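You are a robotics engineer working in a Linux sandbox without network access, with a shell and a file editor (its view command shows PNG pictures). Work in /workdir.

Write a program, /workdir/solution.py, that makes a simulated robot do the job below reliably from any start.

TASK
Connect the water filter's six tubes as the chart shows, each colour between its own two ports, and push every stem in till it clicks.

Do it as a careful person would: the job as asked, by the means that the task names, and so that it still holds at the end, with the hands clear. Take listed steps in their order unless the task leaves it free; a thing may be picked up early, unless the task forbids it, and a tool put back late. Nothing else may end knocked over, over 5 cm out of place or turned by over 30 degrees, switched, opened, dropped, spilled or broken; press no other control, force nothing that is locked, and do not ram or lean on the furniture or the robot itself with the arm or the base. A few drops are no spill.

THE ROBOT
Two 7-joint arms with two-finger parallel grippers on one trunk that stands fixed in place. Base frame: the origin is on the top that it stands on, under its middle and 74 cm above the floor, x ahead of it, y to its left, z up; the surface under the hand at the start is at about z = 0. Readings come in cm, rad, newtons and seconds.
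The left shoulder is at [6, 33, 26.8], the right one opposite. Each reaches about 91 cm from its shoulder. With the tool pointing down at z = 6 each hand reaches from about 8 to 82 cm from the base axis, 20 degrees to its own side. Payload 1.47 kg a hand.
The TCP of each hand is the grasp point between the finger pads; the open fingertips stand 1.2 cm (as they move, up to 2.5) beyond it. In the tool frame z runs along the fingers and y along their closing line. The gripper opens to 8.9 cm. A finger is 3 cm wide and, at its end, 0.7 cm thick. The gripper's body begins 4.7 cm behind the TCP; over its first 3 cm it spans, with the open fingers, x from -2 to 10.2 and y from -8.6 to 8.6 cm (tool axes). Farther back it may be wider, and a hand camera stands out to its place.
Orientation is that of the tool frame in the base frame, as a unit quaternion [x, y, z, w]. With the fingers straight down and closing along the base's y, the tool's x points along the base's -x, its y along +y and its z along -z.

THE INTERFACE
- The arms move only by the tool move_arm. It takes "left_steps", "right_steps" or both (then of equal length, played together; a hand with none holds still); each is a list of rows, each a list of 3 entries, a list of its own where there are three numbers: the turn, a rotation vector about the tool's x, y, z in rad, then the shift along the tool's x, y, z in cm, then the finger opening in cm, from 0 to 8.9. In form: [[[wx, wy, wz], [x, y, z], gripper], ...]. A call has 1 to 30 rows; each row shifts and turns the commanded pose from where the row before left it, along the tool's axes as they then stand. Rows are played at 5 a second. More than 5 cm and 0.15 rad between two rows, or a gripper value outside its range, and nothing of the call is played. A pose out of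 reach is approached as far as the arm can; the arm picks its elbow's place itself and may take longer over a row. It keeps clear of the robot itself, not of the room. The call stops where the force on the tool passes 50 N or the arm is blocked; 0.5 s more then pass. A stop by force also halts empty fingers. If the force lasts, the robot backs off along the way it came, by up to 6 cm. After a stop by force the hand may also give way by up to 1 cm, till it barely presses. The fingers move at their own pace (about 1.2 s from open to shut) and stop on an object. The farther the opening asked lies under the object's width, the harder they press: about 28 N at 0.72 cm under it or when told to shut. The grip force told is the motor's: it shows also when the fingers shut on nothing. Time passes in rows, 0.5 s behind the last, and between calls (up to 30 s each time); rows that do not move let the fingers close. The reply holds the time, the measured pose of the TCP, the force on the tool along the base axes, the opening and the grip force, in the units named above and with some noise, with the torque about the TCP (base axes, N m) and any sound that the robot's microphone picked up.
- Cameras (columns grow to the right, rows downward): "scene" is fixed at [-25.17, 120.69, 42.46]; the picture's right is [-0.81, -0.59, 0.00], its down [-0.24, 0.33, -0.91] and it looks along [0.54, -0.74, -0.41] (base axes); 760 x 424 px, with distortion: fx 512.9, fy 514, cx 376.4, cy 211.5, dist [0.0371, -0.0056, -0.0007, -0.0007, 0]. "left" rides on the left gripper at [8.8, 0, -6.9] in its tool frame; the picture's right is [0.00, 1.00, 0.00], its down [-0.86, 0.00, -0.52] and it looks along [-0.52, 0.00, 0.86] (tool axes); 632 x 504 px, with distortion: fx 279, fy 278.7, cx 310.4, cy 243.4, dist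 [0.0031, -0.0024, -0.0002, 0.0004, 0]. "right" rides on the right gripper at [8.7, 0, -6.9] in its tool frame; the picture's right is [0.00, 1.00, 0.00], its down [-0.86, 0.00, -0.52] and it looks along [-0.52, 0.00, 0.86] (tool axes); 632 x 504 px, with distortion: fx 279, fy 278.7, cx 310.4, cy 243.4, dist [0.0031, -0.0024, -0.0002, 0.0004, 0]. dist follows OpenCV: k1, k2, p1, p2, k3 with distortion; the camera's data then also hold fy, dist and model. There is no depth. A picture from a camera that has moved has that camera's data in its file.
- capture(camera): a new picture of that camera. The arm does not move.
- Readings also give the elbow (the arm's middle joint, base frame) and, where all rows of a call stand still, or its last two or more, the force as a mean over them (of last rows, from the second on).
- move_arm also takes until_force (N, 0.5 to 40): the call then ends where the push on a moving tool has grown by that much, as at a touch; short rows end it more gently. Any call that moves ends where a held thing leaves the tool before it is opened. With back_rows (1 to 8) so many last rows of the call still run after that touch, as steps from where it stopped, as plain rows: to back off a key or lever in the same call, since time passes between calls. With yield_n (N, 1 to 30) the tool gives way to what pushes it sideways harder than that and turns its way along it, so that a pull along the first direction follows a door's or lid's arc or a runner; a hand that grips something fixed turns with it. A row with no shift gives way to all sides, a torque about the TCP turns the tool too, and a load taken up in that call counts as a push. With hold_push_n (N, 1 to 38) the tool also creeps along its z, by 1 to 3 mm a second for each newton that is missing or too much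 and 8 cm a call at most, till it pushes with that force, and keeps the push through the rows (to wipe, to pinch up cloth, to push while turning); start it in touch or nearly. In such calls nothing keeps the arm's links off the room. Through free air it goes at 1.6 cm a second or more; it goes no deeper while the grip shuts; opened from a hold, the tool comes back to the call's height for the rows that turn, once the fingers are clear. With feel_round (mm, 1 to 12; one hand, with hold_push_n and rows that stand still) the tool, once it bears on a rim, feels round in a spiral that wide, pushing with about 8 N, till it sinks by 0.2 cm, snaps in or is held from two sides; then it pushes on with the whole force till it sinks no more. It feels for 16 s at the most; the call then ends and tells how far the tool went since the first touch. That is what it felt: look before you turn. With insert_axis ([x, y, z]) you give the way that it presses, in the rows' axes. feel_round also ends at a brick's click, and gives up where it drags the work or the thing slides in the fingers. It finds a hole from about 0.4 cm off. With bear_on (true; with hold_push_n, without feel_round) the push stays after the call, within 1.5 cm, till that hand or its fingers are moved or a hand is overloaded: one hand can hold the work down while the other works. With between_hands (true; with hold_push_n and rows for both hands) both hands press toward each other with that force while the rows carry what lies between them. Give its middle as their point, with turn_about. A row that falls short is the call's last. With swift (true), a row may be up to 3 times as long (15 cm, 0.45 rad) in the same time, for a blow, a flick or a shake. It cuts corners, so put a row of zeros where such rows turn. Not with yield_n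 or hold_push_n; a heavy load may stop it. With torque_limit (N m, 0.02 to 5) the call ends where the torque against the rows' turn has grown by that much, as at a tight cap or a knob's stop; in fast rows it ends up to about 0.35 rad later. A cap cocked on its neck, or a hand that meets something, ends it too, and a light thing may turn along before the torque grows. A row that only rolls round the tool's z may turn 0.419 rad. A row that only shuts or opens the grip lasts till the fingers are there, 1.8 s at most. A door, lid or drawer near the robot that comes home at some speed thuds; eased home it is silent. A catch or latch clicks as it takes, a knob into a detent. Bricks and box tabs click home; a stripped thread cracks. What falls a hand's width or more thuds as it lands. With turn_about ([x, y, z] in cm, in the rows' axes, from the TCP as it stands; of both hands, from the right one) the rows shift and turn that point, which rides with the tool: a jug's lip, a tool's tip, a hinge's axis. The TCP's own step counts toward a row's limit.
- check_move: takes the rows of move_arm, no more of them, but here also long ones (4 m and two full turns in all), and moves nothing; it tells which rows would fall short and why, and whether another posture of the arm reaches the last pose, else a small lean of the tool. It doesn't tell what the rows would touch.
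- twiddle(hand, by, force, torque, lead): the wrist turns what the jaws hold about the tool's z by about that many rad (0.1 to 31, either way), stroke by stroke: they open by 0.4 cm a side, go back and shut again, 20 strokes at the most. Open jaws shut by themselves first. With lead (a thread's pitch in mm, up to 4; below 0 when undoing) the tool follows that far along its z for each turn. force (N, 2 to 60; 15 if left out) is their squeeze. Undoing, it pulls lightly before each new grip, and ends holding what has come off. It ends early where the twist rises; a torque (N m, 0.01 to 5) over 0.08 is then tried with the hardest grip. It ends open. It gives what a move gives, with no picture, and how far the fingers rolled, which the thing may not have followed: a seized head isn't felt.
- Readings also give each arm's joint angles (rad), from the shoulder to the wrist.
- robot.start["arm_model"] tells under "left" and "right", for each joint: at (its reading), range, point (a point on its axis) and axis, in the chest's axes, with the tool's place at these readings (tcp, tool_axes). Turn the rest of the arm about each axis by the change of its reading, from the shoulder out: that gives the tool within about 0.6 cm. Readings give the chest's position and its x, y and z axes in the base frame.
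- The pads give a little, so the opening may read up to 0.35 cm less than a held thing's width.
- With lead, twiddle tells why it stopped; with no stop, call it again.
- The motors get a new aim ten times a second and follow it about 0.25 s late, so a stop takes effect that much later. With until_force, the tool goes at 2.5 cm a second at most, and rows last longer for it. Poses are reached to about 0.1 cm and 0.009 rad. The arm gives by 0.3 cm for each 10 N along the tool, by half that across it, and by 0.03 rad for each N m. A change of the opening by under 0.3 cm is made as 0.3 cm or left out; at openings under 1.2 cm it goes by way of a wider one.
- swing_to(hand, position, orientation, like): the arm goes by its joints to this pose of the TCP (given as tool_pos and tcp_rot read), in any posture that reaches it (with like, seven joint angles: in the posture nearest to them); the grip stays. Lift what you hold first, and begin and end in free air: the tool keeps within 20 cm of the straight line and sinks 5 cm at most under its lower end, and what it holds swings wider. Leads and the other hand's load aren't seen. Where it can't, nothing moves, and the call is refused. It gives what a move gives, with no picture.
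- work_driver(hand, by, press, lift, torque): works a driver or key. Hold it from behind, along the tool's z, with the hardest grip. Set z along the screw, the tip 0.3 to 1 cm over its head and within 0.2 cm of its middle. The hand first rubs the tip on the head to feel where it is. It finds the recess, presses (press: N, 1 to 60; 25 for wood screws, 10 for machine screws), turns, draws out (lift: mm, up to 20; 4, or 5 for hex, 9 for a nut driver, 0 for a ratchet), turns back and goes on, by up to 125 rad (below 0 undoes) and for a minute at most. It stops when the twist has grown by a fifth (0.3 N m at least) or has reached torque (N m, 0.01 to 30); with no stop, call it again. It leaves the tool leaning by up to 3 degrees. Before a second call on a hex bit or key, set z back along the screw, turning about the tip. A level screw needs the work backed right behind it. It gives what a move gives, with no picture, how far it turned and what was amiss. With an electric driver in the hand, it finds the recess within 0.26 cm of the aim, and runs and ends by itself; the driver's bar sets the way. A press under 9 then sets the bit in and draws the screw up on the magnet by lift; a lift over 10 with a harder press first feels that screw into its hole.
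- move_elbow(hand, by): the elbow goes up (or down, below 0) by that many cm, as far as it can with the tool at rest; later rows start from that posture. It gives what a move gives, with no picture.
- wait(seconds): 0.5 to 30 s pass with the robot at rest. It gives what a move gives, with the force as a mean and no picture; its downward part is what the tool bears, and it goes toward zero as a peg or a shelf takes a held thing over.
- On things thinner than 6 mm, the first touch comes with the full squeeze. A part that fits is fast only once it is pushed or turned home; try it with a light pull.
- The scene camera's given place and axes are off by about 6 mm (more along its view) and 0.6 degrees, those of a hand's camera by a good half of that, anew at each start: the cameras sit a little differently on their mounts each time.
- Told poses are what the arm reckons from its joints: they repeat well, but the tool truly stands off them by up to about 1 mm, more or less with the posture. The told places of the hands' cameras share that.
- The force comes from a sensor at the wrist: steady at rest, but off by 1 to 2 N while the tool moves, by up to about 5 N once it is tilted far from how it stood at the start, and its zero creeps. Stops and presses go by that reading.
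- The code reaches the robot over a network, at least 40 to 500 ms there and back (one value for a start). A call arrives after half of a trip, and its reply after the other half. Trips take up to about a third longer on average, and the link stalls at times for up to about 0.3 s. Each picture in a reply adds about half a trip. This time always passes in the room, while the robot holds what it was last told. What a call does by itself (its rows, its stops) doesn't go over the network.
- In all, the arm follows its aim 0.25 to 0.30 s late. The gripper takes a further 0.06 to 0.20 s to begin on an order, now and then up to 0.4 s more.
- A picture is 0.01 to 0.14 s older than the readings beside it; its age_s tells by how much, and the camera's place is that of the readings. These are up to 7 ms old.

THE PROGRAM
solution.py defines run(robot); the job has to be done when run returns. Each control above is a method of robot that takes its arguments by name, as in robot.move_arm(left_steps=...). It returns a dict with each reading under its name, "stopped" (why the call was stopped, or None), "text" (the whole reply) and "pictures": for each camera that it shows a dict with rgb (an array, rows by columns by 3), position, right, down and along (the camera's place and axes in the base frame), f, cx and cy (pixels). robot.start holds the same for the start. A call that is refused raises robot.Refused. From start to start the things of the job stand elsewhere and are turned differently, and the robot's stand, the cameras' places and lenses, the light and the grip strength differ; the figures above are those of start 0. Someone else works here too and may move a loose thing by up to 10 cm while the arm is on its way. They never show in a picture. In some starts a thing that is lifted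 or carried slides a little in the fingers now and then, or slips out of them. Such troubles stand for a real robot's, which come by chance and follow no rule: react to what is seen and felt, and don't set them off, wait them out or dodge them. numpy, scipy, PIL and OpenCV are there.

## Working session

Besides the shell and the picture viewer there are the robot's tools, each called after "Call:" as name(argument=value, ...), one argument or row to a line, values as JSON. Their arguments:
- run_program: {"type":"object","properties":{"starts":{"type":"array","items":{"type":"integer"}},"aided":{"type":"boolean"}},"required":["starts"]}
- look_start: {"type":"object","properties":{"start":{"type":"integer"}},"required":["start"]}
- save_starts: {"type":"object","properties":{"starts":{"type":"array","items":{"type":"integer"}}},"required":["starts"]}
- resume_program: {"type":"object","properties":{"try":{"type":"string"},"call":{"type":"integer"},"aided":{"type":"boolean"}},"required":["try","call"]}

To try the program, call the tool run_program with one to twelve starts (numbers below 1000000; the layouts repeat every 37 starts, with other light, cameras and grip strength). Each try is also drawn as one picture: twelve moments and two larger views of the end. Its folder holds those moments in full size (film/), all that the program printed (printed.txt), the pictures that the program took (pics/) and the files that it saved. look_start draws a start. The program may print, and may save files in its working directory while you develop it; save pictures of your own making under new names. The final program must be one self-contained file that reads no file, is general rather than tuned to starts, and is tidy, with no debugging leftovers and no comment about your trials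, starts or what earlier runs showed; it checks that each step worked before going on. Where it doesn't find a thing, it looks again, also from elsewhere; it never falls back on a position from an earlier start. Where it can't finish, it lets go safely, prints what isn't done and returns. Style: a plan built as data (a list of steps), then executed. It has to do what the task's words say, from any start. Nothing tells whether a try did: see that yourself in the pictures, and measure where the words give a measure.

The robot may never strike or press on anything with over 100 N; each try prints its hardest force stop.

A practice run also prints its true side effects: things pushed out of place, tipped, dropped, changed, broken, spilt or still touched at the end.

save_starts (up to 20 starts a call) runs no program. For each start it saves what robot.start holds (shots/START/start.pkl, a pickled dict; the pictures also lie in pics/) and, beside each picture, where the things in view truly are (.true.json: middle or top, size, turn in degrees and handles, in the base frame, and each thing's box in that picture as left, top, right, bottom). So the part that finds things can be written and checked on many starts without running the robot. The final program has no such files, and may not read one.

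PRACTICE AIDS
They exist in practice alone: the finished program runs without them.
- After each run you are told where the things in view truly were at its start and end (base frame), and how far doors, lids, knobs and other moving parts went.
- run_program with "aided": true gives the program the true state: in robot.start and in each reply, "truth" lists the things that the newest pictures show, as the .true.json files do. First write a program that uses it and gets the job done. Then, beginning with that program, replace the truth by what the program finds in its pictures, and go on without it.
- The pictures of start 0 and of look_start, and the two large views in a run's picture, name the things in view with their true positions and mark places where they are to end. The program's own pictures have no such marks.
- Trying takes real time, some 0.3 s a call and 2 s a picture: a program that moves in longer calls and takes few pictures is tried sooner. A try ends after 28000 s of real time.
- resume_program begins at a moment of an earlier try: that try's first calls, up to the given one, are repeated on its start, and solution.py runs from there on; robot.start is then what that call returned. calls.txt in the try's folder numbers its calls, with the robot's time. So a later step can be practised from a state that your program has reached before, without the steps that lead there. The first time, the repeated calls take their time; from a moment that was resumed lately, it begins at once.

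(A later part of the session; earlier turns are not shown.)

```bash
cd /workdir && f(){ grep -v "free \|across\|probe\|push\|more\|candidate\|^    \[\|held\|snap\|^w " runs/$1/notes.txt | sed -n "/$2/,\$p" | sed -E 's/( \[[^]]{34,}\])+$//; s/ +/ /g; s/the force on the tool passed its limit//; s/\(the readings.*//' | cut -c1-190 | head -$3; }; echo 36; f 025_start36 "plug_in white faucet" 22;  echo 14; f 025_start14 "plug_in black drain" 12; echo 30; f 025_start30 "plug_in black drain" 30
```

```text
36
== plug_in white faucet polisher out at call 120 clock 220.10 real 556.82
 twist 1.38 sweep 4.88 lift [2. 0.] tangle [0. 0. 0. 0. 0. 0. 0.]
second white faucet 3.71 <[-3.13 0. 3.26] z az180 pol62 x az-180> <[56.01 44.47 21.71] z az24 pol83 x az-73> <[27. 27.46 4.91] z az28 pol180 x az-90>
 last look <[55.69 44.52 21.82] z az30 pol78 x az-72> 0.42 0.47 [0.48 0.33 0.44] moved [-0.02 0.11 0.01]
 width 1.37
 TRUE in hand tip [-0.15 -0.09 0.48] ang [-0.77 -0.26] w 1.37
TROUBLE 155 something holds the plug back
== plug_in white faucet polisher out at call 164 clock 284.60 real 733.20
 twist 1.04 sweep 4.57 lift [2. 0.] tangle [0. 0. 0. 0. 0. 0. 0.]
second white faucet 3.43 <[-2.67 0. 3.91] z az180 pol50 x az-180> <[47.25 52.81 15.95] z az83 pol119 x az54> <[27. 27.46 4.91] z az168 pol180 x az-60>
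 last look <[47.85 52.6 16.3 ] z az75 pol101 x az30> 0.29 0.31 [0.34 0.34 0.36] moved [-0.02 0.06 -0.1 ]
TROUBLE 184 the plug is not where it was
== plug_in white faucet polisher out at call 185 clock 320.30 real 813.43
 twist 0.27 sweep 4.35 lift [2. 0.] tangle [0. 0. 0. 0. 0. 0. 0.]
second white faucet 3.13 <[-2.67 0. 3.91] z az180 pol50 x az-180> <[47.9 53.19 22.06] z az70 pol87 x az-23> <[27. 27.46 4.91] z az101 pol180 x az-60>
 last look <[48.19 53.08 21.14] z az72 pol85 x az-23> 0.45 0.48 [0.37 0.47 0.38] moved [-0.38 0.82 -0.06]
 width 1.37
 TRUE in hand tip [ 0.3 -0.05 0.21] ang [ 3.45 -0.56] w 1.37
== plug_in blue membrane pure polisher in at call 251 clock 421.90 real 1079.81
 loose blue 0.65 <[13.71 19.18 1.19] z az179 pol83 x az3> <[47.55 18.41 1.19] z az0 pol85 x az-90>
first blue membrane pure 1.85 0.34 <[0.72 0. 4.72] z az0 pol34 x az0> <[13.71 19.18 1.19] z az179 pol83 x az0> <[39.65 42.01 4.91] z az-180 pol180 x az60>
 last look <[14.03 19.09 1.29] z az180 pol83 x az0> 0.74 0.75 [0.56 0.58] moved [ 0.14 -0.09 -0.31]
14
== plug_in black drain membrane waste at call 341 clock 617.10 real 1539.48
swing 2.09 <[-0. 0. 1.2] z az180 pol90 x az-180> <[36.23 27.49 10.28] z az-105 pol118 x az-105> <[21.62 40.31 10.28] z az-166 pol118 x az119>
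 width 1.37
TROUBLE 357 the tube is not in the fingers as it should be
== plug_in black drain membrane waste at call 360 clock 657.10 real 1616.69
 twist 0.17 sweep 1.07 lift [2. 1.] tangle [0. 0. 0. 0. 0. 0. 0.]
second black drain 1.16 <[2.4 0. 4.14] z az0 pol45 x az0> <[35.2 22.96 7.8 ] z az-102 pol118 x az-52> <[37.27 27.58 4.67] z az-54 pol180 x az-75>
 last look <[35.35 23.05 7.53] z az-100 pol124 x az-56> 0.74 0.69 [0.69 0.44 0.65] moved [-0.18 -0.2 0.04]
 width 1.37
 TRUE in hand tip [-0.05 -0.06 0.05] ang [-1.89 -0.87] w 1.37
30
== plug_in black drain membrane waste at call 336 clock 674.00 real 1633.14
swing 2.41 <[-0.1 0. 1.92] z az180 pol59 x az-180> <[36.22 28.79 11.14] z az-105 pol119 x az-64> <[22.54 40.97 11.14] z az-166 pol119 x az136>
 width 0.56
swung None <[22.57 40.96 11.15] z az-166 pol119 x az136> 0.56
TROUBLE 357 forced
== plug_in black drain membrane waste at call 358 clock 729.60 real 1748.39
 twist 0.24 sweep 2.28 lift [14. 0.] tangle [0. 0. 0. 0. 0. 0. 0.]
second black drain 10.66 <[-2.67 0. 3.91] z az180 pol50 x az-180> <[18.87 35.15 6.84] z az-151 pol126 x az138> <[37.08 27.66 4.67] z az21 pol180 x az-90>
 last look <[19.11 35.01 7.07] z az-150 pol126 x az138> 0.49 0.49 [0.62 0.36 0.46] moved [-0.11 0.01 -0.07]
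 width 1.39
 TRUE in hand tip [-0.34 0.03 0.07] ang [0.15 0.46] w 1.39
TROUBLE 384 something holds the plug back
== plug_in black drain membrane waste at call 387 clock 786.00 real 1848.75
 twist 0.96 sweep 1.10 lift [14. 0.] tangle [0. 0. 0. 0. 0. 0. 0.]
second black drain 5.48 <[-3.91 0. 2.4 ] z az180 pol75 x az-180> <[25.54 27. 8.48] z az-120 pol120 x az-72> <[37.08 27.66 4.67] z az-101 pol180 x az-90>
 last look <[25.42 27.05 8.45] z az-125 pol120 x az-74> 0.49 0.52 [0.54 0.3 0.6 ] moved [-0.13 0.14 0.05]
 width 1.36
 TRUE in hand tip [-0.16 0.12 -0.03] ang [-4.85 2.57] w 1.36
HEARD 414 pop
TROUBLE 415 something holds the plug back
 CAUGHT [ 2.4 0.8 -5.8] stopped in row 3 (left hand): the force on the tool changed by as much as was asked; the commanded pose now lies on the row's line, as far along as the tool got
== plug_in black drain membrane waste at call 421 clock 842.80 real 1981.55
HEARD 423 pop, thud
REFUSED 426 swing_to it found no way there; nothing moved
 twist 0.83 sweep 0.94 lift [2. 0.] tangle [0. 0. 0. 0. 0. 0. 0.]
second black drain 8.29 <[3.49 0. 3.65] z az0 pol59 x az0> <[27.64 26.44 7.16] z az-119 pol128 x az-38> <[37.08 27.66 4.67] z az90 pol180 x az-45>
 last look <[27.6 26.09 7.28] z az-118 pol126 x az-37> 0.77 0.74 [0.64 0.32 0.48] moved [0.4 0.62 0.12]
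 width 1.39
 TRUE in hand tip [-0.06 0.02 0.04] ang [-5.47 0.7 ] w 1.39
```

```bash
cd /workdir; ls; wc -l src/*; cat mk.sh; cat dev/r6.py; cat src/z_run.py
```

```text
an.py
dev
ds.py
hang.pkl
lib.py
mk.sh
mock.py
montage.py
pics
runs
sh.py
shots
show.py
solution.py
src
src_old1
src_old2
src_old3
start0
t1.py
t10.py
t11.py
t12.py
t12b.py
t13.py
t14.py
t15.py
t16.py
t17.py
t18.py
t19.py
t2.py
t20.py
t21.py
t22.py
t23.py
t24.py
t25.py
t26.py
t27.py
t28.py
t29.py
t3.py
t30.py
t31.py
t32.py
t33.py
t34.py
t35.py
t35b.py
t36.py
t37.py
t38.py
t39.py
t39b.py
t39c.py
t4.py
t40.py
t41.py
t42.py
t43.py
t44.py
t45.py
t46.py
t47.py
t48.py
t49.py
t5.py
t50.py
t51.py
t6.py
t7.py
t8.py
t9.py
tr.py
v
vis.py
  133 src/a_head.py
   96 src/b_kin.py
  114 src/c_view.py
  117 src/d_board.py
  219 src/e_tubes.py
  197 src/h_room.py
  102 src/i_arm.py
  304 src/j_grasp.py
  110 src/k_push.py
  401 src/m_job.py
   23 src/z_run.py
 1816 total
#!/bin/bash
cd /workdir; cat src/[a-y]_*.py dev/aid.py "$@" > solution.py; python3 -c "import ast;ast.parse(open('/workdir/solution.py').read())"
def run(robot):
    execute(robot, PREPARATION + WORK, Aided, tries=4, rounds=2)
def carry_out(job, plan):
    """Does the steps of a plan, each in a few tries at most."""
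    for step, *arguments in plan:
        for _ in range(TRIES):
            try:
                getattr(job, step)(*arguments)
                break
            except (Trouble, job.arm.robot.Refused, ValueError) as trouble:
                print(step, *arguments, "-", trouble)
                with suppress(Trouble, job.arm.robot.Refused, ValueError):
                    job.recover()


def run(robot):
    job = Job(robot)
    carry_out(job, PREPARATION)
    for _ in range(ROUNDS):
        if job.surveyed and job.undone():
            carry_out(job, WORK)
    for colour, port in job.undone():
        print(f"Not done: the {colour} tube is not plugged into {port}.")
    if not job.undone():
        print("All twelve stems have clicked home.")
```

```bash
cd /workdir; cat src/a_head.py src/i_arm.py src/m_job.py
```

```text
"""Connects the six tubes of the water filter with the left hand.

Lengths are in cm, angles in rad and forces in N. A pose is a 4 x 4 matrix in the base frame.
A plug's frame has its origin at the stem's tip and its z along the stem, outward.
"""
from collections import Counter, namedtuple
from contextlib import suppress
from itertools import islice

import cv2
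import numpy as np
from scipy import ndimage
from scipy.optimize import least_squares
from scipy.spatial import cKDTree
from scipy.spatial.transform import Rotation as Rot

# The chart: each tube's colour and its two ports, in the order in which they are connected.
CHART = [
    ("green", "membrane in", "carbon out"),
    ("white", "polisher out", "faucet"),
    ("blue", "membrane pure", "polisher in"),
    ("yellow", "carbon in", "sediment out"),
    ("black", "membrane waste", "drain"),
    ("red", "sediment in", "supply"),
]

# The board's ports in its own frame: x toward the chart, y toward the supply.
PORTS = {
    "supply": (3.0, 20.5), "faucet": (-4.0, -20.5), "drain": (6.0, -20.5),
    "sediment in": (-8.6, 12.5), "sediment out": (8.6, 12.5),
    "carbon out": (-8.6, 5.0), "carbon in": (8.6, 5.0),
    "membrane in": (-8.6, -3.8), "membrane waste": (8.6, -1.7), "membrane pure": (8.6, -5.9),
    "polisher in": (-8.6, -12.6), "polisher out": (8.6, -12.6),
}
CARTRIDGES = [(12.5, 2.65), (5.0, 2.65), (-3.8, 3.2), (-12.6, 2.65)]  # y and radius
CARTRIDGE_HALF = 6.85
BOARD_HALF, BOARD_TOP, PORT_TOP, POST_RADIUS, BORE_RADIUS = (12.5, 25.0), 1.1, 6.25, 0.9, 0.345
CHART_WIDTH, CHART_HEIGHT, CHART_LEAN = 42.0, 30.4, np.radians(29.6)
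STEM, PLUG, STEM_RADIUS, SLEEVE_RADIUS, TUBE_RADIUS = 1.6, 4.4, 0.32, 0.7, 0.32
LENGTHS = {"red": 22, "yellow": 18, "green": 18, "blue": 26, "black": 26, "white": 22}
STANDS_UP = 20  # a shorter tube carries its own weight
UP = np.array([0.0, 0.0, 1.0])


class Trouble(Exception):
    """A step did not work."""


# ---------------------------------------------------------------- geometry

def unit(v):
    v = np.asarray(v, float)
    return v / np.maximum(np.linalg.norm(v, axis=-1, keepdims=True), 1e-9)


def heading(angle):
    """The level direction at this angle from the base's x."""
    return np.stack([np.cos(angle), np.sin(angle), np.zeros_like(angle)], -1)


def rotation(vectors):
    return Rot.from_rotvec(np.reshape(vectors, (-1, 3))).as_matrix().reshape(np.shape(vectors) + (3,))


def spin_between(a, b):
    """The rotation vectors, in the base frame, that turn the frames a to the frames b."""
    R = b[..., :3, :3] @ np.swapaxes(a[..., :3, :3], -1, -2)
    return Rot.from_matrix(R.reshape(-1, 3, 3)).as_rotvec().reshape(R.shape[:-1])


def norm(v):
    return np.linalg.norm(v, axis=-1)


def pose(R, p):
    R, p = np.asarray(R, float), np.asarray(p, float)
    T = np.zeros(np.broadcast_shapes(R.shape[:-2], p.shape[:-1]) + (4, 4))
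    T[..., :3, :3], T[..., :3, 3], T[..., 3, 3] = R, p, 1
    return T


def frame(origin, z, x):
    """The pose with this z and with its x as near to the given one as can be."""
    z = unit(z)
    y = unit(np.cross(z, x))
    return pose(np.stack(np.broadcast_arrays(np.cross(y, z), y, z), -1), origin)


def shifted(T, v):
    return pose(T[..., :3, :3], T[..., :3, 3] + v)


def place(T, points):
    """Points given in the frames T, in the base frame."""
    return points @ np.swapaxes(T[..., :3, :3], -1, -2) + T[..., None, :3, 3]


def angle_between(a, b):
    return np.arccos(np.clip((unit(a) * unit(b)).sum(-1), -1, 1))


def across(direction):
    """Two directions square to the given one and to each other."""
    direction = np.asarray(direction, float)
    other = np.where(np.abs(direction[..., 2:]) < 0.9, UP, [1.0, 0.0, 0.0])
    first = unit(np.cross(direction, other))
    return first, np.cross(direction, first)


def to_segment(p, a, b):
    """Distance of the points p from the line piece a-b."""
    ab = b - a
    t = np.clip(((p - a) * ab).sum(-1) / (ab * ab).sum(-1), 0, 1)
    return np.linalg.norm(p - a - t[..., None] * ab, axis=-1)


def to_box(p, low, high):
    """Distance of the points p from a box, below zero inside it."""
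    out = np.maximum(np.asarray(low) - p, p - np.asarray(high))
    return np.linalg.norm(np.maximum(out, 0), axis=-1) + np.minimum(out.max(-1), 0)


def rear(plugs):
    return plugs[..., :3, 3] - PLUG * plugs[..., :3, 2]


def resampled(line, step):
    """The same line with its points evenly spaced, about a step apart."""
    along = np.r_[0, np.cumsum(np.linalg.norm(np.diff(line, axis=0), axis=1))]
    at = np.linspace(0, along[-1], max(2, int(round(along[-1] / step)) + 1))
    return np.stack([np.interp(at, along, column) for column in line.T], 1)


# ---------------------------------------------------------------- moving the arm

def tool_pose(reply, hand="left"):
    return pose(Rot.from_quat(reply[hand + "_tcp_rot"]).as_matrix(), reply[hand + "_tool_pos"])


def rows_through(start, poses, width, stride, turn=0.12):
    """Rows for move_arm that go straight from pose to pose, stride cm at most each."""
    rows = []
    for goal in poses:
        spin = Rot.from_matrix(start[:3, :3].T @ goal[:3, :3]).as_rotvec()
        way = goal[:3, 3] - start[:3, 3]
        n = max(1, int(np.ceil(max(np.linalg.norm(way) / stride, np.linalg.norm(spin) / turn))))
        rows += [[(spin / n).tolist(), (way @ start[:3, :3] @ rotation(spin * k / n) / n).tolist(), width]
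                 for k in range(n)]
        start = goal
    return rows


class Arm:
    """The left arm, its gripper and its camera."""

    def __init__(self, robot):
        self.robot, self.reply = robot, robot.start
        self.kinematics = Kinematics(robot.start)
        self.aim = self.pose
        self.opening = float(np.clip(self.reply["left_width"], 0, 8.9))
        self.mount = np.linalg.inv(self.pose) @ camera_pose(robot.start["pictures"]["left"])
        self.correction, self.white, self.view = np.eye(4), 1, None
        self.sounds = ""

    pose = property(lambda self: tool_pose(self.reply))
    joints = property(lambda self: np.array(self.reply["left_joint angles"]))
    width = property(lambda self: self.reply["left_width"])
    force = property(lambda self: np.array(self.reply.get("left_mean force", self.reply["left_wrist_force"])))

    def call(self, name, **arguments):
        self.reply = getattr(self.robot, name)(**arguments)
        self.sounds += " " + str(self.reply.get("heard", ""))
        return self.reply["stopped"]

    def still(self, n):
        return [[[0, 0, 0], [0, 0, 0], self.opening]] * n

    def glide(self, poses, stride=3.0, turn=0.12, rest=0, **options):
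        """Moves straight through the poses. Tells whether it came to the last without a stop."""
        rows = rows_through(self.aim, poses, self.opening, stride, turn) + self.still(rest)
        for first in range(0, len(rows), 30):
            if self.call("move_arm", left_steps=rows[first:first + 30], **options):
                self.aim = self.pose
                return False
        self.aim = poses[-1]
        if "out of reach" in self.reply["text"]:
            self.aim = self.pose
            return np.linalg.norm(self.pose[:3, 3] - poses[-1][:3, 3]) < 0.3
        return True

    def nudge(self, way, stride=3.0, **options):
        return self.glide([shifted(self.aim, way)], stride, **options)

    def swing(self, q, goal=None, halvings=2):
        """Goes by the joints to a posture, or to the goal pose in a posture like it. Tells whether it got there."""
        way = self.kinematics.forward(np.linspace(self.joints, q, 13))[0]
        goal, line = way[-1] if goal is None else goal, way[:, :3, 3]
        if to_segment(line, line[0], line[-1] + 1e-6).max() < 16 and line[:, 2].min() > line[[0, -1], 2].min() - 4:
            with suppress(self.robot.Refused):
                stopped = self.call("swing_to", hand="left", position=goal[:3, 3].tolist(),
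                                    orientation=Rot.from_matrix(goal[:3, :3]).as_quat().tolist(), like=q.tolist())
                self.aim = self.pose if stopped else goal
                return not stopped
        if halvings:
            return self.swing((self.joints + q) / 2, None, halvings - 1) and self.swing(q, goal, halvings - 1)
        return self.glide([*way[3:-1:3], goal], 4.0, 0.14)

    def grip(self, opening):
        if opening != self.opening or abs(self.width - opening) > 0.3:
            self.opening = opening
            self.call("move_arm", left_steps=self.still(1))

    def rest(self, seconds=0.5):
        self.call("wait", seconds=seconds)

    def look(self, after=0.5):
        self.rest(after)
        picture = self.robot.capture(camera="left")["pictures"]["left"]
        self.view = View(picture, self.width, self.mount, self.correction, self.white)
        return self.view

    def viewpoint(self, eye, target, foot):
        """Tool poses that put the camera at eye and show the target above the fingers, the picture's foot as given."""
        along = unit(np.subtract(target, eye))
        camera = frame(eye, along, np.cross(foot, along)) @ pose(rotation([-0.28, 0, 0]), np.zeros(3))
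        return camera @ np.linalg.inv(self.mount @ self.correction)

    def park_other_hand(self):
        """Takes the right hand up and off to its own side. Tells whether it got there."""
        here, goal = tool_pose(self.reply, "right"), np.array([30, -32, 45])
        high = shifted(here, [-4, -4, max(0, 40 - here[2, 3])])
        self.call("move_arm", right_steps=rows_through(here, [high, pose(here[:3, :3], goal)], 8.9, 4.5))
        return norm(self.reply["right_tool_pos"] - goal) < 4


# ---------------------------------------------------------------- the job's steps

# Places from which to look down for the board.
OVERVIEWS = [(25, 48, 45), (28, 42, 50), (22, 54, 50), (32, 48, 44)]
# Eye, target and the heading of the picture's foot, in the board's frame, for the views of its ports.
PORT_VIEWS = [((-6, 9, 31), (-2, 7, 6), 0), ((1, 2, 31), (0, 7, 6), 70), ((1, 14, 31), (0, 7, 6), -70),
              ((7, 0, 33), (0, 2, 6), -150), ((1, -3, 31), (0, -8, 6), -80), ((-5, -9, 31), (-1, -7, 6), 0)]
# Corners of the parts of the table on which to look for tubes, in the board's frame.
AREAS = [((-26, 24), (24, 44)), ((-26, -44), (24, -24)), ((-16, -26), (14, 4)), ((-16, -4), (14, 26)), ((-34, -14), (-12, 28))]
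NEAR = 27  # from how far a free plug is seen well


def slanting(slant):
    """Directions all round that lean this far from straight up."""
    return np.cos(slant) * UP + np.sin(slant) * heading(np.radians(np.arange(0, 360, 30)))


class Job:
    """The steps of the plan, and what is known of the work so far."""

    def __init__(self, robot):
        self.arm = Arm(robot)
        self.room = self.planner = self.chooser = None
        self.surveyed = False
        self.overviews, self.areas = list(OVERVIEWS), list(AREAS)
        self.held = self.hold = None          # the colour of the tube in the fingers, and its plug's pose in them
        self.thickness = SHUT                 # how far apart the fingers are on what they hold
        self.trail = []                       # the postures and poses by which the held plug has been bent over
        self.offsets = [np.zeros(3)]          # how far from where the ports should be the stems have gone in
        self.moved, self.bent = set(), set()  # tubes that have been laid elsewhere, and that have been bent over
        self.tries = Counter()                # how often a way to take each tube's free plug has been sought

    # ---- steps

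    def make_room(self):
        """Lifts the left hand and its elbow, and takes the right arm out of the way."""
        arm = self.arm
        arm.opening = 0.0
        arm.nudge(UP * max(0, 38 - arm.aim[2, 3]))
        with suppress(arm.robot.Refused):
            arm.call("move_elbow", hand="left", by=20)
        if not arm.park_other_hand():
            raise Trouble("the right hand is still in the way")

    def survey(self):
        """Finds the board, its ports and the chart's stand, and where the camera truly sits."""
        arm = self.arm
        eye = self.overviews.pop(0)
        self.overviews.append(eye)
        arm.glide([arm.viewpoint(eye, (eye[0] + 1, eye[1], 6), heading(0.0))], 4.5, 0.14)
        rough = find_board(arm.look())
        arm.white = arm.white * white_of(arm.view, board_pose(*rough))
        views = [arm.look()]
        self.furnish(board_pose(*rough), views[0])
        for eye, target, foot in PORT_VIEWS:
            eye, target = place(self.room.board, np.array([eye, target]))
            tool = arm.viewpoint(eye, target, heading(rough[3] + np.radians(foot)))
            postures, price = self.planner.postures(tool[None, None], arm.joints)
            if np.isfinite(price[0]) and self.travel(postures[0, 0], tool):
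                views.append(arm.look())
        board, arm.correction = calibrate(views, rough)
        self.furnish(board, views[0])
        self.surveyed = True

    def plug_in(self, colour, port, other_port):
        """Puts one end of a tube into this port, unless it is there already."""
        if port in self.room.filled:
            return
        if other_port in self.room.filled:
            self.bend_in(colour, port, other_port)
        else:
            self.fetch(colour, port, other_port)

    def inspect(self, side):
        """Looks whether the plugs on one half of the board are still home, and notes those that are not."""
        room, views = self.room, []
        ports = [(colour, port) for colour, *pair in CHART for port in pair if side * PORTS[port][1] > 0]
        points = np.array([room.ports[port] + UP * height for _, port in ports for height in (0, PLUG)])
        for _ in range(3):
            views.append(self.view_of(points, 33, slanting(0.7), [view.eye for view in views]))
        for colour, port in ports:
            if port in room.filled and not sits_home(views, colour, room.ports[port]):
                note("  NOT HOME", colour, port)
                room.filled.remove(port)
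                self.bent.add(colour)

    def withdraw(self):
        """Takes the hand up and away from the tubes."""
        self.view_of(port_points(self.room.board), 44, UP[None])

    def undone(self):
        """The plugs that are not home, by their tubes' colours and their ports."""
        return [(colour, port) for colour, *pair in CHART for port in pair if not self.surveyed or port not in self.room.filled]

    # ---- getting about

    def furnish(self, board, overview):
        self.room = Room(board, find_chart(overview, board))
        self.planner = Planner(self.arm.kinematics, self.room)
        self.chooser = Chooser(self.planner)

    def travel(self, q, goal, lowest=0.0):
        """Swings the arm to a posture by a free way. Tells whether it got there."""
        stops = self.planner.route(self.arm.joints, q, self.arm.opening, self.room.others(self.held), lowest)
        return stops is not None and all(self.arm.swing(stop, goal if stop is q else None) for stop in stops)
< truncated lines 341-352 >
...self, way):
        """Lifts the held tube clear of everything and takes it to the start of a way."""
        tool = way.plugs[0] @ np.linalg.inv(way.hold)
        self.arm.nudge(UP * max(0, 31 - (self.arm.aim @ way.hold)[2, 3]), 2.5)
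        self.check_grip()
        if not self.travel(way.postures[0], tool, lowest=28):
            raise Trouble("the arm did not get through with the plug")

    # ---- looking

    def view_of(self, points, distance, wanted, earlier=()):
        """A picture of the points from about this far, from about one of the wanted directions."""
        self.arm.grip(0)
        for tool, q in self.chooser.viewpoints(self.arm, points, distance, wanted, earlier)[:5]:
            if self.travel(q, tool):
                return self.arm.look()
        raise Trouble("there is no place to look from")

    def find_loose(self, colour):
        """A sighting of a loose tube; other loose tubes that are seen on the way are noted."""
        room, sightings = self.room, []

        def grid(area):
            return place(room.board, level_grid(*area, 10, 1).reshape(-1, 3))

        if colour in room.tubes:
            middle = room.tubes[colour].mean(0)
            self.areas.sort(key=lambda area: norm(grid(area).mean(0) - middle))
        for area in list(self.areas):
            self.areas.append(self.areas.pop(self.areas.index(area)))
            views = [self.view_of(grid(area), 35, slanting(0.3))]
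            for _ in range(2):
                views = views + [self.view_of(grid(area), 35, slanting(0.3), [view.eye for view in views])]
                sightings.append(find_tube(views, colour, room))
                if sightings[-1].merit > LIKELY:
                    break
            self.note_others(colour, views)
            if sightings[-1].merit > LIKELY:
                break
        best = max(sightings, key=lambda sighting: sighting.merit)
        if not best.plugs:
            raise Trouble("the tube is not seen")
        room.tubes[colour] = best.line
        note("  loose", colour, best.merit, *best.plugs)
        return best

    def note_others(self, colour, views):
        """Notes where the other loose tubes lie, as far as these pictures tell."""
        room = self.room
        for other in sorted(self.loose() - {colour}):
            if other not in room.tubes or views[0].shows(views[0].project(room.tubes[other])[0]).mean() > 0.5:
                sighting = find_tube(views, other, room)
                if sighting.merit > LIKELY:
                    room.tubes[other] = sighting.line

    def loose(self):
        return {colour for colour, *ports in CHART if not self.room.filled.intersection(ports)}

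    def stands_up(self, colour):
        return LENGTHS[colour] < STANDS_UP and colour not in self.bent

    def lose_sight(self, colour, port):
        """Notes that a tube that sits in this port may be anywhere in its reach, and gives that reach."""
        reach = reach_of(self.room.outlet(port), LENGTHS[colour], 0.5 if self.stands_up(colour) else 2.3)
        self.room.tubes[colour] = reach.reshape(-1, 3)
        return reach

    def find_free(self, colour, port):
        """The free plug of a tube that sits in this port, and two pictures that show it, one from near."""
        room = self.room
        reach = np.r_[self.lose_sight(colour, port)[::3, 4::5, ::3].reshape(-1, 3), [room.outlet(port)]]
        points, distance, slant = (reach, NEAR, 1.0) if self.stands_up(colour) else (reach, 40, 0.4)
        views = [self.view_of(points, distance, slanting(slant))]
        for needed in np.linspace(CLEAR, SEEN, 6):
            views = views[-2:] + [self.view_of(points, distance, slanting(slant), [view.eye for view in views[-2:]])]
            courses = trace(views, colour, room, room.outlet(port), UP, LENGTHS[colour] + 1.6)
            plug, _, line, seen = plug_at_end(views, colour, *courses)
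            others = [view for view in views[:-1] if shown_by(view, colour, plug) > SEEN
                      and angle_between(view.eye - plug[:3, 3], views[-1].eye - plug[:3, 3]) > 0.5]
            note("  free", colour, plug, seen, np.array([shown_by(view, colour, plug) for view in views]), len(others), norm(views[-1].eye - plug[:3, 3]))
            if seen > 0.25 and distance == NEAR and others and shown_by(views[-1], colour, plug) > needed:
                room.tubes[colour] = resampled(line, 0.5)
                return plug, [others[-1], views[-1]]
            points, distance, slant = (line[len(line) // 2::2], NEAR, 0.8) if seen > 0.25 else (reach, 40, 0.4)
        raise Trouble("the free plug is not seen")

    def look_across(self, colour, way, views):
        """The frame of a hanging plug once it is at rest, from a close look across the hand's way to it."""
        plug = first = way.plugs[1]
        wanted = about_axis(plug, np.radians([-90, -75, -60, 60, 75, 90]))[:, :3, 0]
        last_eye = (way.plugs[0] @ np.linalg.inv(way.hold) @ self.arm.mount)[:3, 3]
        view = self.view_of(np.linspace(plug[:3, 3], rear(plug), 3), 19, wanted, [last_eye])
        for _ in range(12):
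            plug, _ = fit_plug([view], colour, plug, (0.6, 0.6, 0.6, 0.12, 0.12), rounds=16)
            view = self.arm.look(1.0)
            later, score = fit_plug([view], colour, plug, (0.2, 0.2, 0.2, 0.03, 0.03))
            note("  across", later, score, "drift", apart(view, plug, later), apart(view, first, later))
            if score < SEEN or apart(view, first, later) > 0.8:
                raise Trouble("the plug is not where it was")
            if apart(view, plug, later) < 0.08:
                return fit_plug([view] + views, colour, later, ROUGH)[0], [view] + views
        raise Trouble("the plug does not come to rest")

    # ---- handling plugs

    def fetch(self, colour, port, other_port):
        """Picks a loose tube up and plugs it in; one that lies badly is first laid somewhere better."""
        room, arm = self.room, self.arm
        for _ in range(2):
            tube = self.find_loose(colour)
            ways = self.chooser.first_end(colour, tube.plugs, port, room.ports[other_port] - room.ports[port], arm.joints)
            price = ways[0].price if ways else np.inf
            if (ways and (price < 10 or colour in self.moved)) or not self.lay_elsewhere(colour, tube, price - 4):
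                break
        else:
            raise Trouble("the tube still lies badly")
        if not ways:
            raise Trouble("there is no way to take the tube")
        taking, bringing = ways
        note("first", colour, port, taking.price, bringing.price, taking.hold, taking.plugs[1], bringing.plugs[-1], taking.postures[1], bringing.postures[-1])
        self.take(colour, taking, tube.views)
        self.lift_to(bringing)
        self.carry(bringing, 1, -1)
        self.insert(port)
        self.lose_sight(colour, port)

    def lay_elsewhere(self, colour, tube, limit):
        """Lays a loose tube on a free part of the table, if it can be taken for this price. Tells whether it did."""
        by_plug = self.chooser.any_grasp(colour, tube.plugs, self.arm.joints)
        by_tube = self.chooser.tube_grasp(colour, self.arm.joints)
        way = cheapest([(by_plug, 0), (by_tube, 0)])
        if way is None or way.price > limit:
            return False
        note("move", colour, way.price, way.hold, way.plugs[1], way.postures[1])
        if by_plug and way.hold is by_plug.hold:
            self.take(colour, way, tube.views)
        else:
            self.approach(way)
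            self.close_on(colour, way.plugs[1], way.hold, SHUT_ON_TUBE, beyond=0.6)
        self.moved.add(colour)
        self.lay_down()
        return True

    def bend_in(self, colour, port, first_port):
        """Takes the free plug of a tube, bends the tube over and plugs it in."""
        room, arm = self.room, self.arm
        plug, views = self.find_free(colour, first_port)
        way = self.chooser.second_end(colour, plug, port, first_port, arm.joints)
        self.tries[colour] += 1
        if way is None or (way.price > 9 and self.tries[colour] % 2 == 0):
            to_end, to_port = room.board[:3, 1] * PORTS[first_port][1], room.ports[port] - room.ports[first_port]
            self.swing_round(colour, first_port, to_end if self.tries[colour] % 3 else to_port)
            raise Trouble("the free plug could not be taken where it hung")
        note("second", colour, port, way.price, way.hold, way.plugs[1], way.plugs[-1], way.postures[1], way.postures[-1])
        plug, views = self.look_across(colour, way, views)
        self.take(colour, way._replace(plugs=np.r_[[backed_off(plug, STAND_OFF), plug], way.plugs[2:]]), views)
        self.bent.add(colour)
        self.carry(way, 2, -1)
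        self.insert(port)
        room.tubes[colour] = arch(room.outlet(first_port), room.outlet(port), -UP, LENGTHS[colour], np.linspace(0, 1, 50))

    def swing_round(self, colour, port, toward):
        """Lifts a tube that hangs from a port round toward a direction, and lets it hang there."""
        way = self.chooser.swing_round(colour, port, toward, self.arm.joints)
        if way is not None:
            note("swing", way.price, way.hold, way.plugs[1], way.plugs[-1], way.postures[1], way.postures[-1])
            self.approach(way)
            self.close_on(colour, way.plugs[1], way.hold, SHUT_ON_TUBE)
            self.arm.glide(way.plugs[2:] @ np.linalg.inv(way.hold), 0.5, 0.06, until_force=5)
            note("swung", self.arm.reply["stopped"], self.arm.pose @ way.hold, self.arm.width)
            self.let_go()
            self.lose_sight(colour, port)

    def approach(self, way):
        """Goes to the start of a way and opens the fingers. The grasp counts as failed till it has worked."""
        tools = way.plugs[:2] @ np.linalg.inv(way.hold)
        self.chooser.failed.append(tools[1])
        if not self.travel(way.postures[0], tools[0]):
            raise Trouble("there is no free way to the plug")
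        self.arm.grip(WIDE)

    def take(self, colour, way, views):
        """Goes near a plug, looks at it once more and grips it."""
        self.approach(way)
        view = self.arm.look()
        plug, _ = fit_plug([view] + views, colour, way.plugs[1], ROUGH, rounds=18)
        _, best = fit_plug([view], colour, plug, ROUGH)
        note("  last look", plug, shown_by(view, colour, plug), best, np.array([shown_by(v, colour, plug) for v in views]), "moved", (plug[:3, 3] - way.plugs[1][:3, 3]) @ plug[:3, :3])
        if shown_by(view, colour, plug) < max(SEEN, 0.75 * best):
            raise Trouble("the plug is not where it was")
        self.close_on(colour, self.room.settled(plug), way.hold, SHUT)
        note(self.watch())

    def close_on(self, colour, plug, hold, thickness, beyond=0.0):
        """Brings the fingers into this hold on a plug, or up to so far beyond till they touch, and shuts them."""
        arm, from_plug, side = self.arm, np.linalg.inv(hold), plug[:3, 0]
        tools = backed_off(plug, np.linspace(0, 0.4, 9)[:, None]) @ from_plug
        clear = self.planner.hand_room(tools, AJAR) > 0.03
        if not clear.any():
            raise Trouble("there is no room for the fingers")
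        tool = tools[clear.argmax()]
        arm.opening = AJAR
        arm.glide([backed_off(plug, 1.8) @ from_plug], 1.2, rest=1)
        miss = (arm.aim - arm.pose)[:3, 3]
        if not arm.glide([shifted(tool, 0.6 * miss - beyond * side)], 0.4, until_force=8):
            note("  met", (arm.pose - tool)[:3, 3], arm.force)
            if norm((arm.pose - tool)[:3, 3]) > 0.3 + beyond:
                raise Trouble("the fingers met something")
            arm.nudge(0.08 * side)
        arm.grip(0)
        self.held, self.hold, self.thickness, self.trail = colour, hold, thickness, []
        note("  width", arm.width)
        self.check_grip()
        self.chooser.failed.pop()

    def check_grip(self):
        if abs(self.arm.width - self.thickness) > 0.22:
            raise Trouble("the tube is not in the fingers as it should be")

    def insert(self, name):
        """Seats the held plug in the port under it, and lets go."""
        arm, port = self.arm, self.room.ports[name]
        self.chooser.failed.append(shifted(arm.aim, -UP * (HOVER + STEM)))
        if self.hold[0, 2] > 0:
            slid = slide_in_fingers(arm.look(), self.hold)
            note("  held", slid, self.watch(False))
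            self.hold = shifted(self.hold, self.hold[:3, 2] * slid * (abs(slid) > 0.15))
        arm.rest()
        self.offsets.append(seat(arm, port, self.hold, np.mean(self.offsets, 0)))
        self.room.filled.add(name)
        self.chooser.failed.pop()
        self.let_go()

    def let_go(self):
        """Opens the fingers a little and draws them off the plug, feeling for a way out if they are caught."""
        arm, side = self.arm, (self.arm.aim @ self.hold)[:3, 0]
        arm.grip(LOOSE)
        self.held = self.hold = None
        if not arm.glide([shifted(arm.aim, 2.5 * side + 3 * UP), shifted(arm.aim, 6 * side + 6 * UP)], 0.5, until_force=8):
            note("  CAUGHT", arm.force, arm.reply["stopped"])
            for way in (-arm.aim[:3, 2], side, UP):
                arm.nudge(4 * way, 0.5, until_force=6)

    def lay_down(self):
        """Lays the held tube on a free part of the table."""
        colour = self.held
        way = self.chooser.lay_down(colour, self.hold, self.arm.aim @ self.hold, self.arm.joints)
        if way is None:
            raise Trouble("there is no place to lay the tube down")
        note("lay", way.price, way.plugs[-1], way.postures[-1])
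        self.lift_to(way)
        self.carry(way, 1, None)
        self.let_go()
        tip, along = way.plugs[-1][:3, 3], way.plugs[-1][:3, 2]
        self.room.tubes[colour] = np.linspace(tip, tip - along * (LENGTHS[colour] + 2 * PLUG), 60)

    def recover(self):
        """After a step has failed: gets clear of things and lets go of what the fingers hold."""
        arm = self.arm
        if self.held and arm.width > 0.25:
            arm.nudge(UP * 2.5, 0.5)
            if self.held in self.loose():
                try:
                    return self.lay_down()
                except Trouble:
                    arm.nudge(UP * min(0, 10 - arm.aim[2, 3]), 1.0, until_force=6)
            else:
                for q, tool in self.trail[:1:-1]:
                    arm.swing(q, tool)
            self.let_go()
        else:
            self.held = self.hold = None
            arm.grip(max(arm.opening, LOOSE))
            arm.nudge(4 * unit(UP - arm.aim[:3, 2]), 1.0, until_force=15)


# ---------------------------------------------------------------- the plan

TRIES, ROUNDS = 4, 3

PREPARATION = [("make_room",), ("survey",)]
WORK = [("plug_in", colour, *ports) for colour, a, b in CHART for ports in ((a, b), (b, a))]
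WORK += [("inspect", 1), ("inspect", -1), ("withdraw",)]
```

```bash
cd /workdir; sed -n 86,112p src/m_job.py; cat src/k_push.py; cat dev/aid.py
```

```text
    def withdraw(self):
        """Takes the hand up and away from the tubes."""
        self.view_of(port_points(self.room.board), 44, UP[None])

    def undone(self):
        """The plugs that are not home, by their tubes' colours and their ports."""
        return [(colour, port) for colour, *pair in CHART for port in pair if not self.surveyed or port not in self.room.filled]

    # ---- getting about

    def furnish(self, board, overview):
        self.room = Room(board, find_chart(overview, board))
        self.planner = Planner(self.arm.kinematics, self.room)
        self.chooser = Chooser(self.planner)

    def travel(self, q, goal, lowest=0.0):
        """Swings the arm to a posture by a free way. Tells whether it got there."""
        stops = self.planner.route(self.arm.joints, q, self.arm.opening, self.room.others(self.held), lowest)
        return stops is not None and all(self.arm.swing(stop, goal if stop is q else None) for stop in stops)

    def carry(self, way, first, last):
        """Takes the held plug through these poses of a way."""
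        arm, unloaded = self.arm, self.arm.force
        for q, plug in zip(way.postures[first:last], way.plugs[first:last]):
            self.trail.append((arm.joints, arm.aim))
            if not arm.swing(q, plug @ np.linalg.inv(way.hold)) or norm(arm.force - unloaded) > 8:
# ---------------------------------------------------------------- putting a held plug into its port

CAUGHT, ENTERED = 0.42, 0.65  # how deep a stem is that sticks in the bore's mouth, and one that is surely in it


class Search:
    """Where the bore may be, as reckoned for the tip, from how deep the stem got at each touch."""

    def __init__(self, middle, spread):
        xy, z = np.arange(-1.0, 1.01, 0.04), np.arange(-0.6, 0.61, 0.05)
        self.cells = np.stack(np.meshgrid(xy, xy, z, indexing="ij"), -1)
        distance = np.einsum("...i,ij,...j", self.cells - middle, np.linalg.inv(spread), self.cells - middle)
        self.odds = (1 + distance / 5) ** -4

    def best(self):
        chance = ndimage.gaussian_filter(self.odds.sum(2), 1.5)
        i, j = np.unravel_index(chance.argmax(), chance.shape)
        near = self.odds[max(i - 2, 0):i + 3, max(j - 2, 0):j + 3].sum((0, 1))
        return np.r_[self.cells[i, j, 0, :2], near @ self.cells[0, 0, :, 2] / near.sum()]

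    def touched(self, tip):
        """Takes in a touch that ended with the tip here, outside the bore."""
        miss = norm(self.cells[..., :2] - tip[:2])
        sunk = np.interp(miss, [0.06, 0.2], [0.15, 0.0])
        fits = np.exp(-0.5 * ((self.cells[..., 2] - sunk - tip[2]) / (0.035 + 0.3 * sunk)) ** 2) + 0.01
        self.odds *= fits * np.interp(miss, [0.05, 0.13, 0.95, 1.2], [0.05, 1, 1, 0.05])
        self.odds = ndimage.gaussian_filter(self.odds / self.odds.sum(), (0.4, 0.4, 0.3))


def give(tool, force):
    """How far the arm gives under a force."""
    return 0.015 * (force + tool[:3, 2] * (tool[:3, 2] @ force))


def push_on(arm, unloaded, more, farther):
    """One step down, by so much more force and so much farther, that also eases the force from the side."""
    aside = (arm.force - unloaded) * [1, 1, 0]
    aside *= 1.2 * min(1, 6 / max(norm(aside), 1))
    arm.nudge(give(arm.aim, aside - more * UP) - farther * UP, 0.16, rest=2)
    return arm.force - unloaded


def push_in(arm, rim, hold, unloaded):
    """Pushes the stem on till it clicks and is home, or goes no farther. Tells whether it clicked, and its depth."""
    arm.sounds, force, depth = "", np.zeros(3), 0
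    for _ in range(24):
        if force[2] < 4:
            force = push_on(arm, unloaded, 0, 0.26 if depth > 0.6 else 0.18)
        else:
            force = push_on(arm, unloaded, 6 if norm(force[:2]) < 2.5 else 1.5, 0.04)
        depth = rim - (arm.pose @ hold)[2, 3]
        note("  push %.2f" % depth, force, arm.sounds.strip(), arm.width)
        clicked = "snap" in arm.sounds or "click" in arm.sounds
        if clicked or force[2] > (8.5 if depth < ENTERED else 36) or depth > STEM + 0.9 or arm.width < SHUT - 0.3:
            break
    firm = np.clip(force[2] + 6, 16, 34)
    for _ in range(3):
        if clicked and force[2] < firm:
            force = push_on(arm, unloaded, 5, 0.04)
            note("  more %.2f" % (rim - (arm.pose @ hold)[2, 3]), force)
    arm.nudge(give(arm.aim, UP * max(0, force[2] - 2)), 0.3, rest=2)
    return clicked, depth


def straighten(arm, mouth, rim, hold, unloaded):
    """Tilts a plug that sticks askew one way and the other, and pushes again. Tells what push_in tells."""
    plug = arm.pose @ hold
    askew = np.sign((mouth - plug[:3, 3]) @ plug[:3, 0])
    for tilt in (-0.11 * askew, 0.22 * askew):
        arm.nudge(UP * max(0, rim - 0.7 - (arm.pose @ hold)[2, 3]), 0.3)
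        R = rotation(tilt * plug[:3, 1])
        arm.glide([pose(R, mouth - R @ mouth) @ arm.aim], 0.3, 0.04, rest=2)
        note("  tilt", tilt, arm.force - unloaded)
        clicked, depth = push_in(arm, rim, hold, unloaded)
        if clicked or depth > STEM + 0.9:
            break
    return clicked, depth


def seat(arm, port, hold, offset):
    """Touches the port lightly, here and there, till the stem sinks in, and pushes it home.

    The search begins at the offset from where the port should be. Tells the offset at which the stem went in.
    """
    level, unloaded, side = arm.aim, arm.force, (arm.aim @ hold)[:3, 0]
    search = Search(offset, 0.08 ** 2 * np.eye(3) + 0.12 ** 2 * np.outer(side, side))
    for _ in range(24):
        guess = search.best()
        above = shifted(level, port + guess + 0.35 * UP - (level @ hold)[:3, 3])
        arm.glide([shifted(arm.aim, UP * max(0, above[2, 3] - arm.aim[2, 3])), above], 0.5, rest=1)
        miss = (above - arm.pose)[:3, 3] * [1, 1, 0]
        arm.nudge(0.6 * miss - 1.3 * UP, 0.05, until_force=4.5)
        tip = (arm.pose @ hold)[:3, 3] - port
        note("  probe", guess, "->", tip, arm.force)
        if arm.width < SHUT - 0.3:
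            raise Trouble("the plug left the fingers")
        if tip[2] < guess[2] - 0.18:
            arm.rest()
            rim = port[2] + guess[2]
            clicked, depth = push_in(arm, rim, hold, unloaded)
            if not clicked and CAUGHT < depth < STEM + 0.9:
                clicked, depth = straighten(arm, port, rim, hold, unloaded)
            if clicked:
                return tip * [1, 1, 0]
            if depth > ENTERED:
                raise Trouble("the stem did not click")
        search.touched(tip)
    raise Trouble("the bore was not found")



import pickle, time, traceback, os, copy
np.set_printoptions(precision=2, suppress=True, linewidth=220)
def az(v): return int(round(np.degrees(np.arctan2(v[1], v[0]))))
def show(a):
    if isinstance(a, np.ndarray) and a.shape == (4, 4):
        return '<%s z az%d pol%d x az%d>' % (np.round(a[:3, 3], 2), az(a[:3, 2]), np.degrees(angle_between(a[:3, 2], UP)), az(a[:3, 0]))
    if isinstance(a, (float, np.floating)): return '%.2f' % a
    return str(a)
NOTES = []
def note(*a):
    NOTES.append(' '.join(show(x) for x in a))
    if __name__ in ('__main__', 'lib'): print(NOTES[-1])
class Spy:
    def __init__(s, robot, first=0):
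        s.robot, s.start, s.Refused, s.n, s.log, s.truth = robot, robot.start, robot.Refused, first, [], {}
        s.known = {}; s.tag = ''; s.take(robot.start)
    def take(s, r):
        new = {}
        for t in r.get('truth') or []: new.setdefault(t['name'], []).append(t)
        s.truth = new
        for k, v in new.items():
            if len(v) == 2: s.known[k] = v; s.known[k.replace('stem plug', 'tube')] = new.get(k.replace('stem plug', 'tube'))
    def __getattr__(s, name):
        def call(**k):
            s.n += 1
            try: r = getattr(s.robot, name)(**k)
            except s.Refused as e:
                note('REFUSED', s.n, name, e); raise
            s.take(r); s.log.append((s.n, name, dict(k, tag=s.tag), {a: b for a, b in r.items() if a != 'pictures'}, {c: {a: b for a, b in p.items() if a != 'rgb'} for c, p in (r.get('pictures') or {}).items()}))
            if r.get('stopped') and 'until_force' not in k: note('STOPPED', s.n, name, r['stopped'])
            if r.get('heard'): note('HEARD', s.n, r['heard'])
            return r
        return call
def true_plugs(truth, colour):
    out = []
    if colour + ' tube' not in truth: return out
    ends = np.array(truth[colour + ' tube'][0]['corners'])
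    for p in truth.get(colour + ' stem plug', []):
        c = np.array(p['centre']); e = ends[np.argmin(np.abs(np.linalg.norm(ends - c, axis=1) - 2))]; d = unit(c - e)
        t, y = np.radians(p['tilt']), np.radians(p['yaw'] - 90)
        cands = [np.sin(t) * heading(np.array(y)) * a + np.cos(t) * UP * b for a in (1, -1) for b in (1, -1)]
        best = min(cands, key=lambda v: angle_between(v, d))
        if angle_between(best, d) < np.radians(5): d = best
        out.append(frame(c + 2.2 * d, d, across(d)[0]))
    return out
class Aided(Job):
    def tagged(name):
        def f(s, *a, **k):
            old = s.arm.robot.tag; s.arm.robot.tag = name + ' ' + ' '.join(x for x in a if isinstance(x, str)); c0 = s.arm.reply['clock']
            try: return getattr(Job, name)(s, *a, **k)
            finally: s.arm.robot.tag = old; note('    [%s %.0f-%.0f]' % (name, c0, s.arm.reply['clock']))
        return f
    find_loose, find_free, look_across, take, insert, inspect = map(tagged, ('find_loose', 'find_free', 'look_across', 'take', 'insert', 'inspect'))
    def watch(s, picture=True):
        if picture: s.arm.robot.capture(camera='left')
        P = true_plugs(s.arm.robot.truth, s.held); t = 'w %.2f' % s.arm.width
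        if not P: return t
        want = s.arm.pose @ s.hold; p = min(P, key=lambda p: np.linalg.norm(p[:3, 3] - want[:3, 3]))
        return '  TRUE in hand tip %s ang %s %s' % ((p[:3, 3] - want[:3, 3]) @ want[:3, :3], np.degrees(p[:3, 2] @ want[:3, :2]), t)
class Pk(pickle.Pickler):
    def persistent_id(s, o): return o.__name__ if isinstance(o, type) and globals().get(o.__name__) is o and o.__module__ == Job.__module__ else None
class Upk(pickle.Unpickler):
    def persistent_load(s, n): return globals().get(n, Aided)
def start_number(robot):
    return next((n for n, f in pickle.load(open('/workdir/dev/fs.pkl', 'rb')).items() if f == list(robot.start['right_tool_pos']) + list(robot.start['left_tool_pos'])), -1)
def execute(robot, plan, cls, state=None, tries=3, rounds=1):
    spy = Spy(robot); t0 = time.time(); troubles = []
    if state:
        job, spy.n, spy.known = Upk(open(state, 'rb')).load(); job.arm.robot = spy; job.__class__ = cls
    else: job = cls(spy)
    def save():
        job.arm.robot = None; reply = job.arm.reply; job.arm.reply = {a: b for a, b in reply.items() if a != 'pictures'}
        v = job.arm.view
        if v is not None: job.arm.view = w = copy.copy(v); w.rgb = w.tone = None; w.maps = {}
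        Pk(open('state%d.pkl' % spy.n, 'wb')).dump((job, spy.n, spy.known)); job.arm.robot = spy; job.arm.view = v
        pickle.dump(spy.log, open('log.pkl', 'wb')); open('notes.txt', 'w').write('\n'.join(NOTES) + '\n')
    try:
        for i, (step, *args) in enumerate(plan + WORK * (rounds - 1)):
            if i >= len(plan) and (i - len(plan)) % len(WORK) == 0 and not job.undone(): break
            if step == 'plug_in' and args[1] in job.room.filled: continue
            for k in range(tries):
                note('==', step, *args, 'at call', spy.n, 'clock', job.arm.reply['clock'], 'real', time.time() - t0)
                try: getattr(job, step)(*args); save(); break
                except Trouble as e:
                    note('TROUBLE', spy.n, e); troubles.append('%s: %s' % ('/'.join(map(str, args[:2])), e)); job.recover(); save()
        print('filled', len(job.room.filled), 'clock', job.arm.reply['clock'], troubles)
    except Exception:
        note(traceback.format_exc()); print(step, args, traceback.format_exc().strip().split('\n')[-1], troubles)
    finally:
        pickle.dump(spy.log, open('log.pkl', 'wb')); open('notes.txt', 'w').write('\n'.join(NOTES) + '\n')
```

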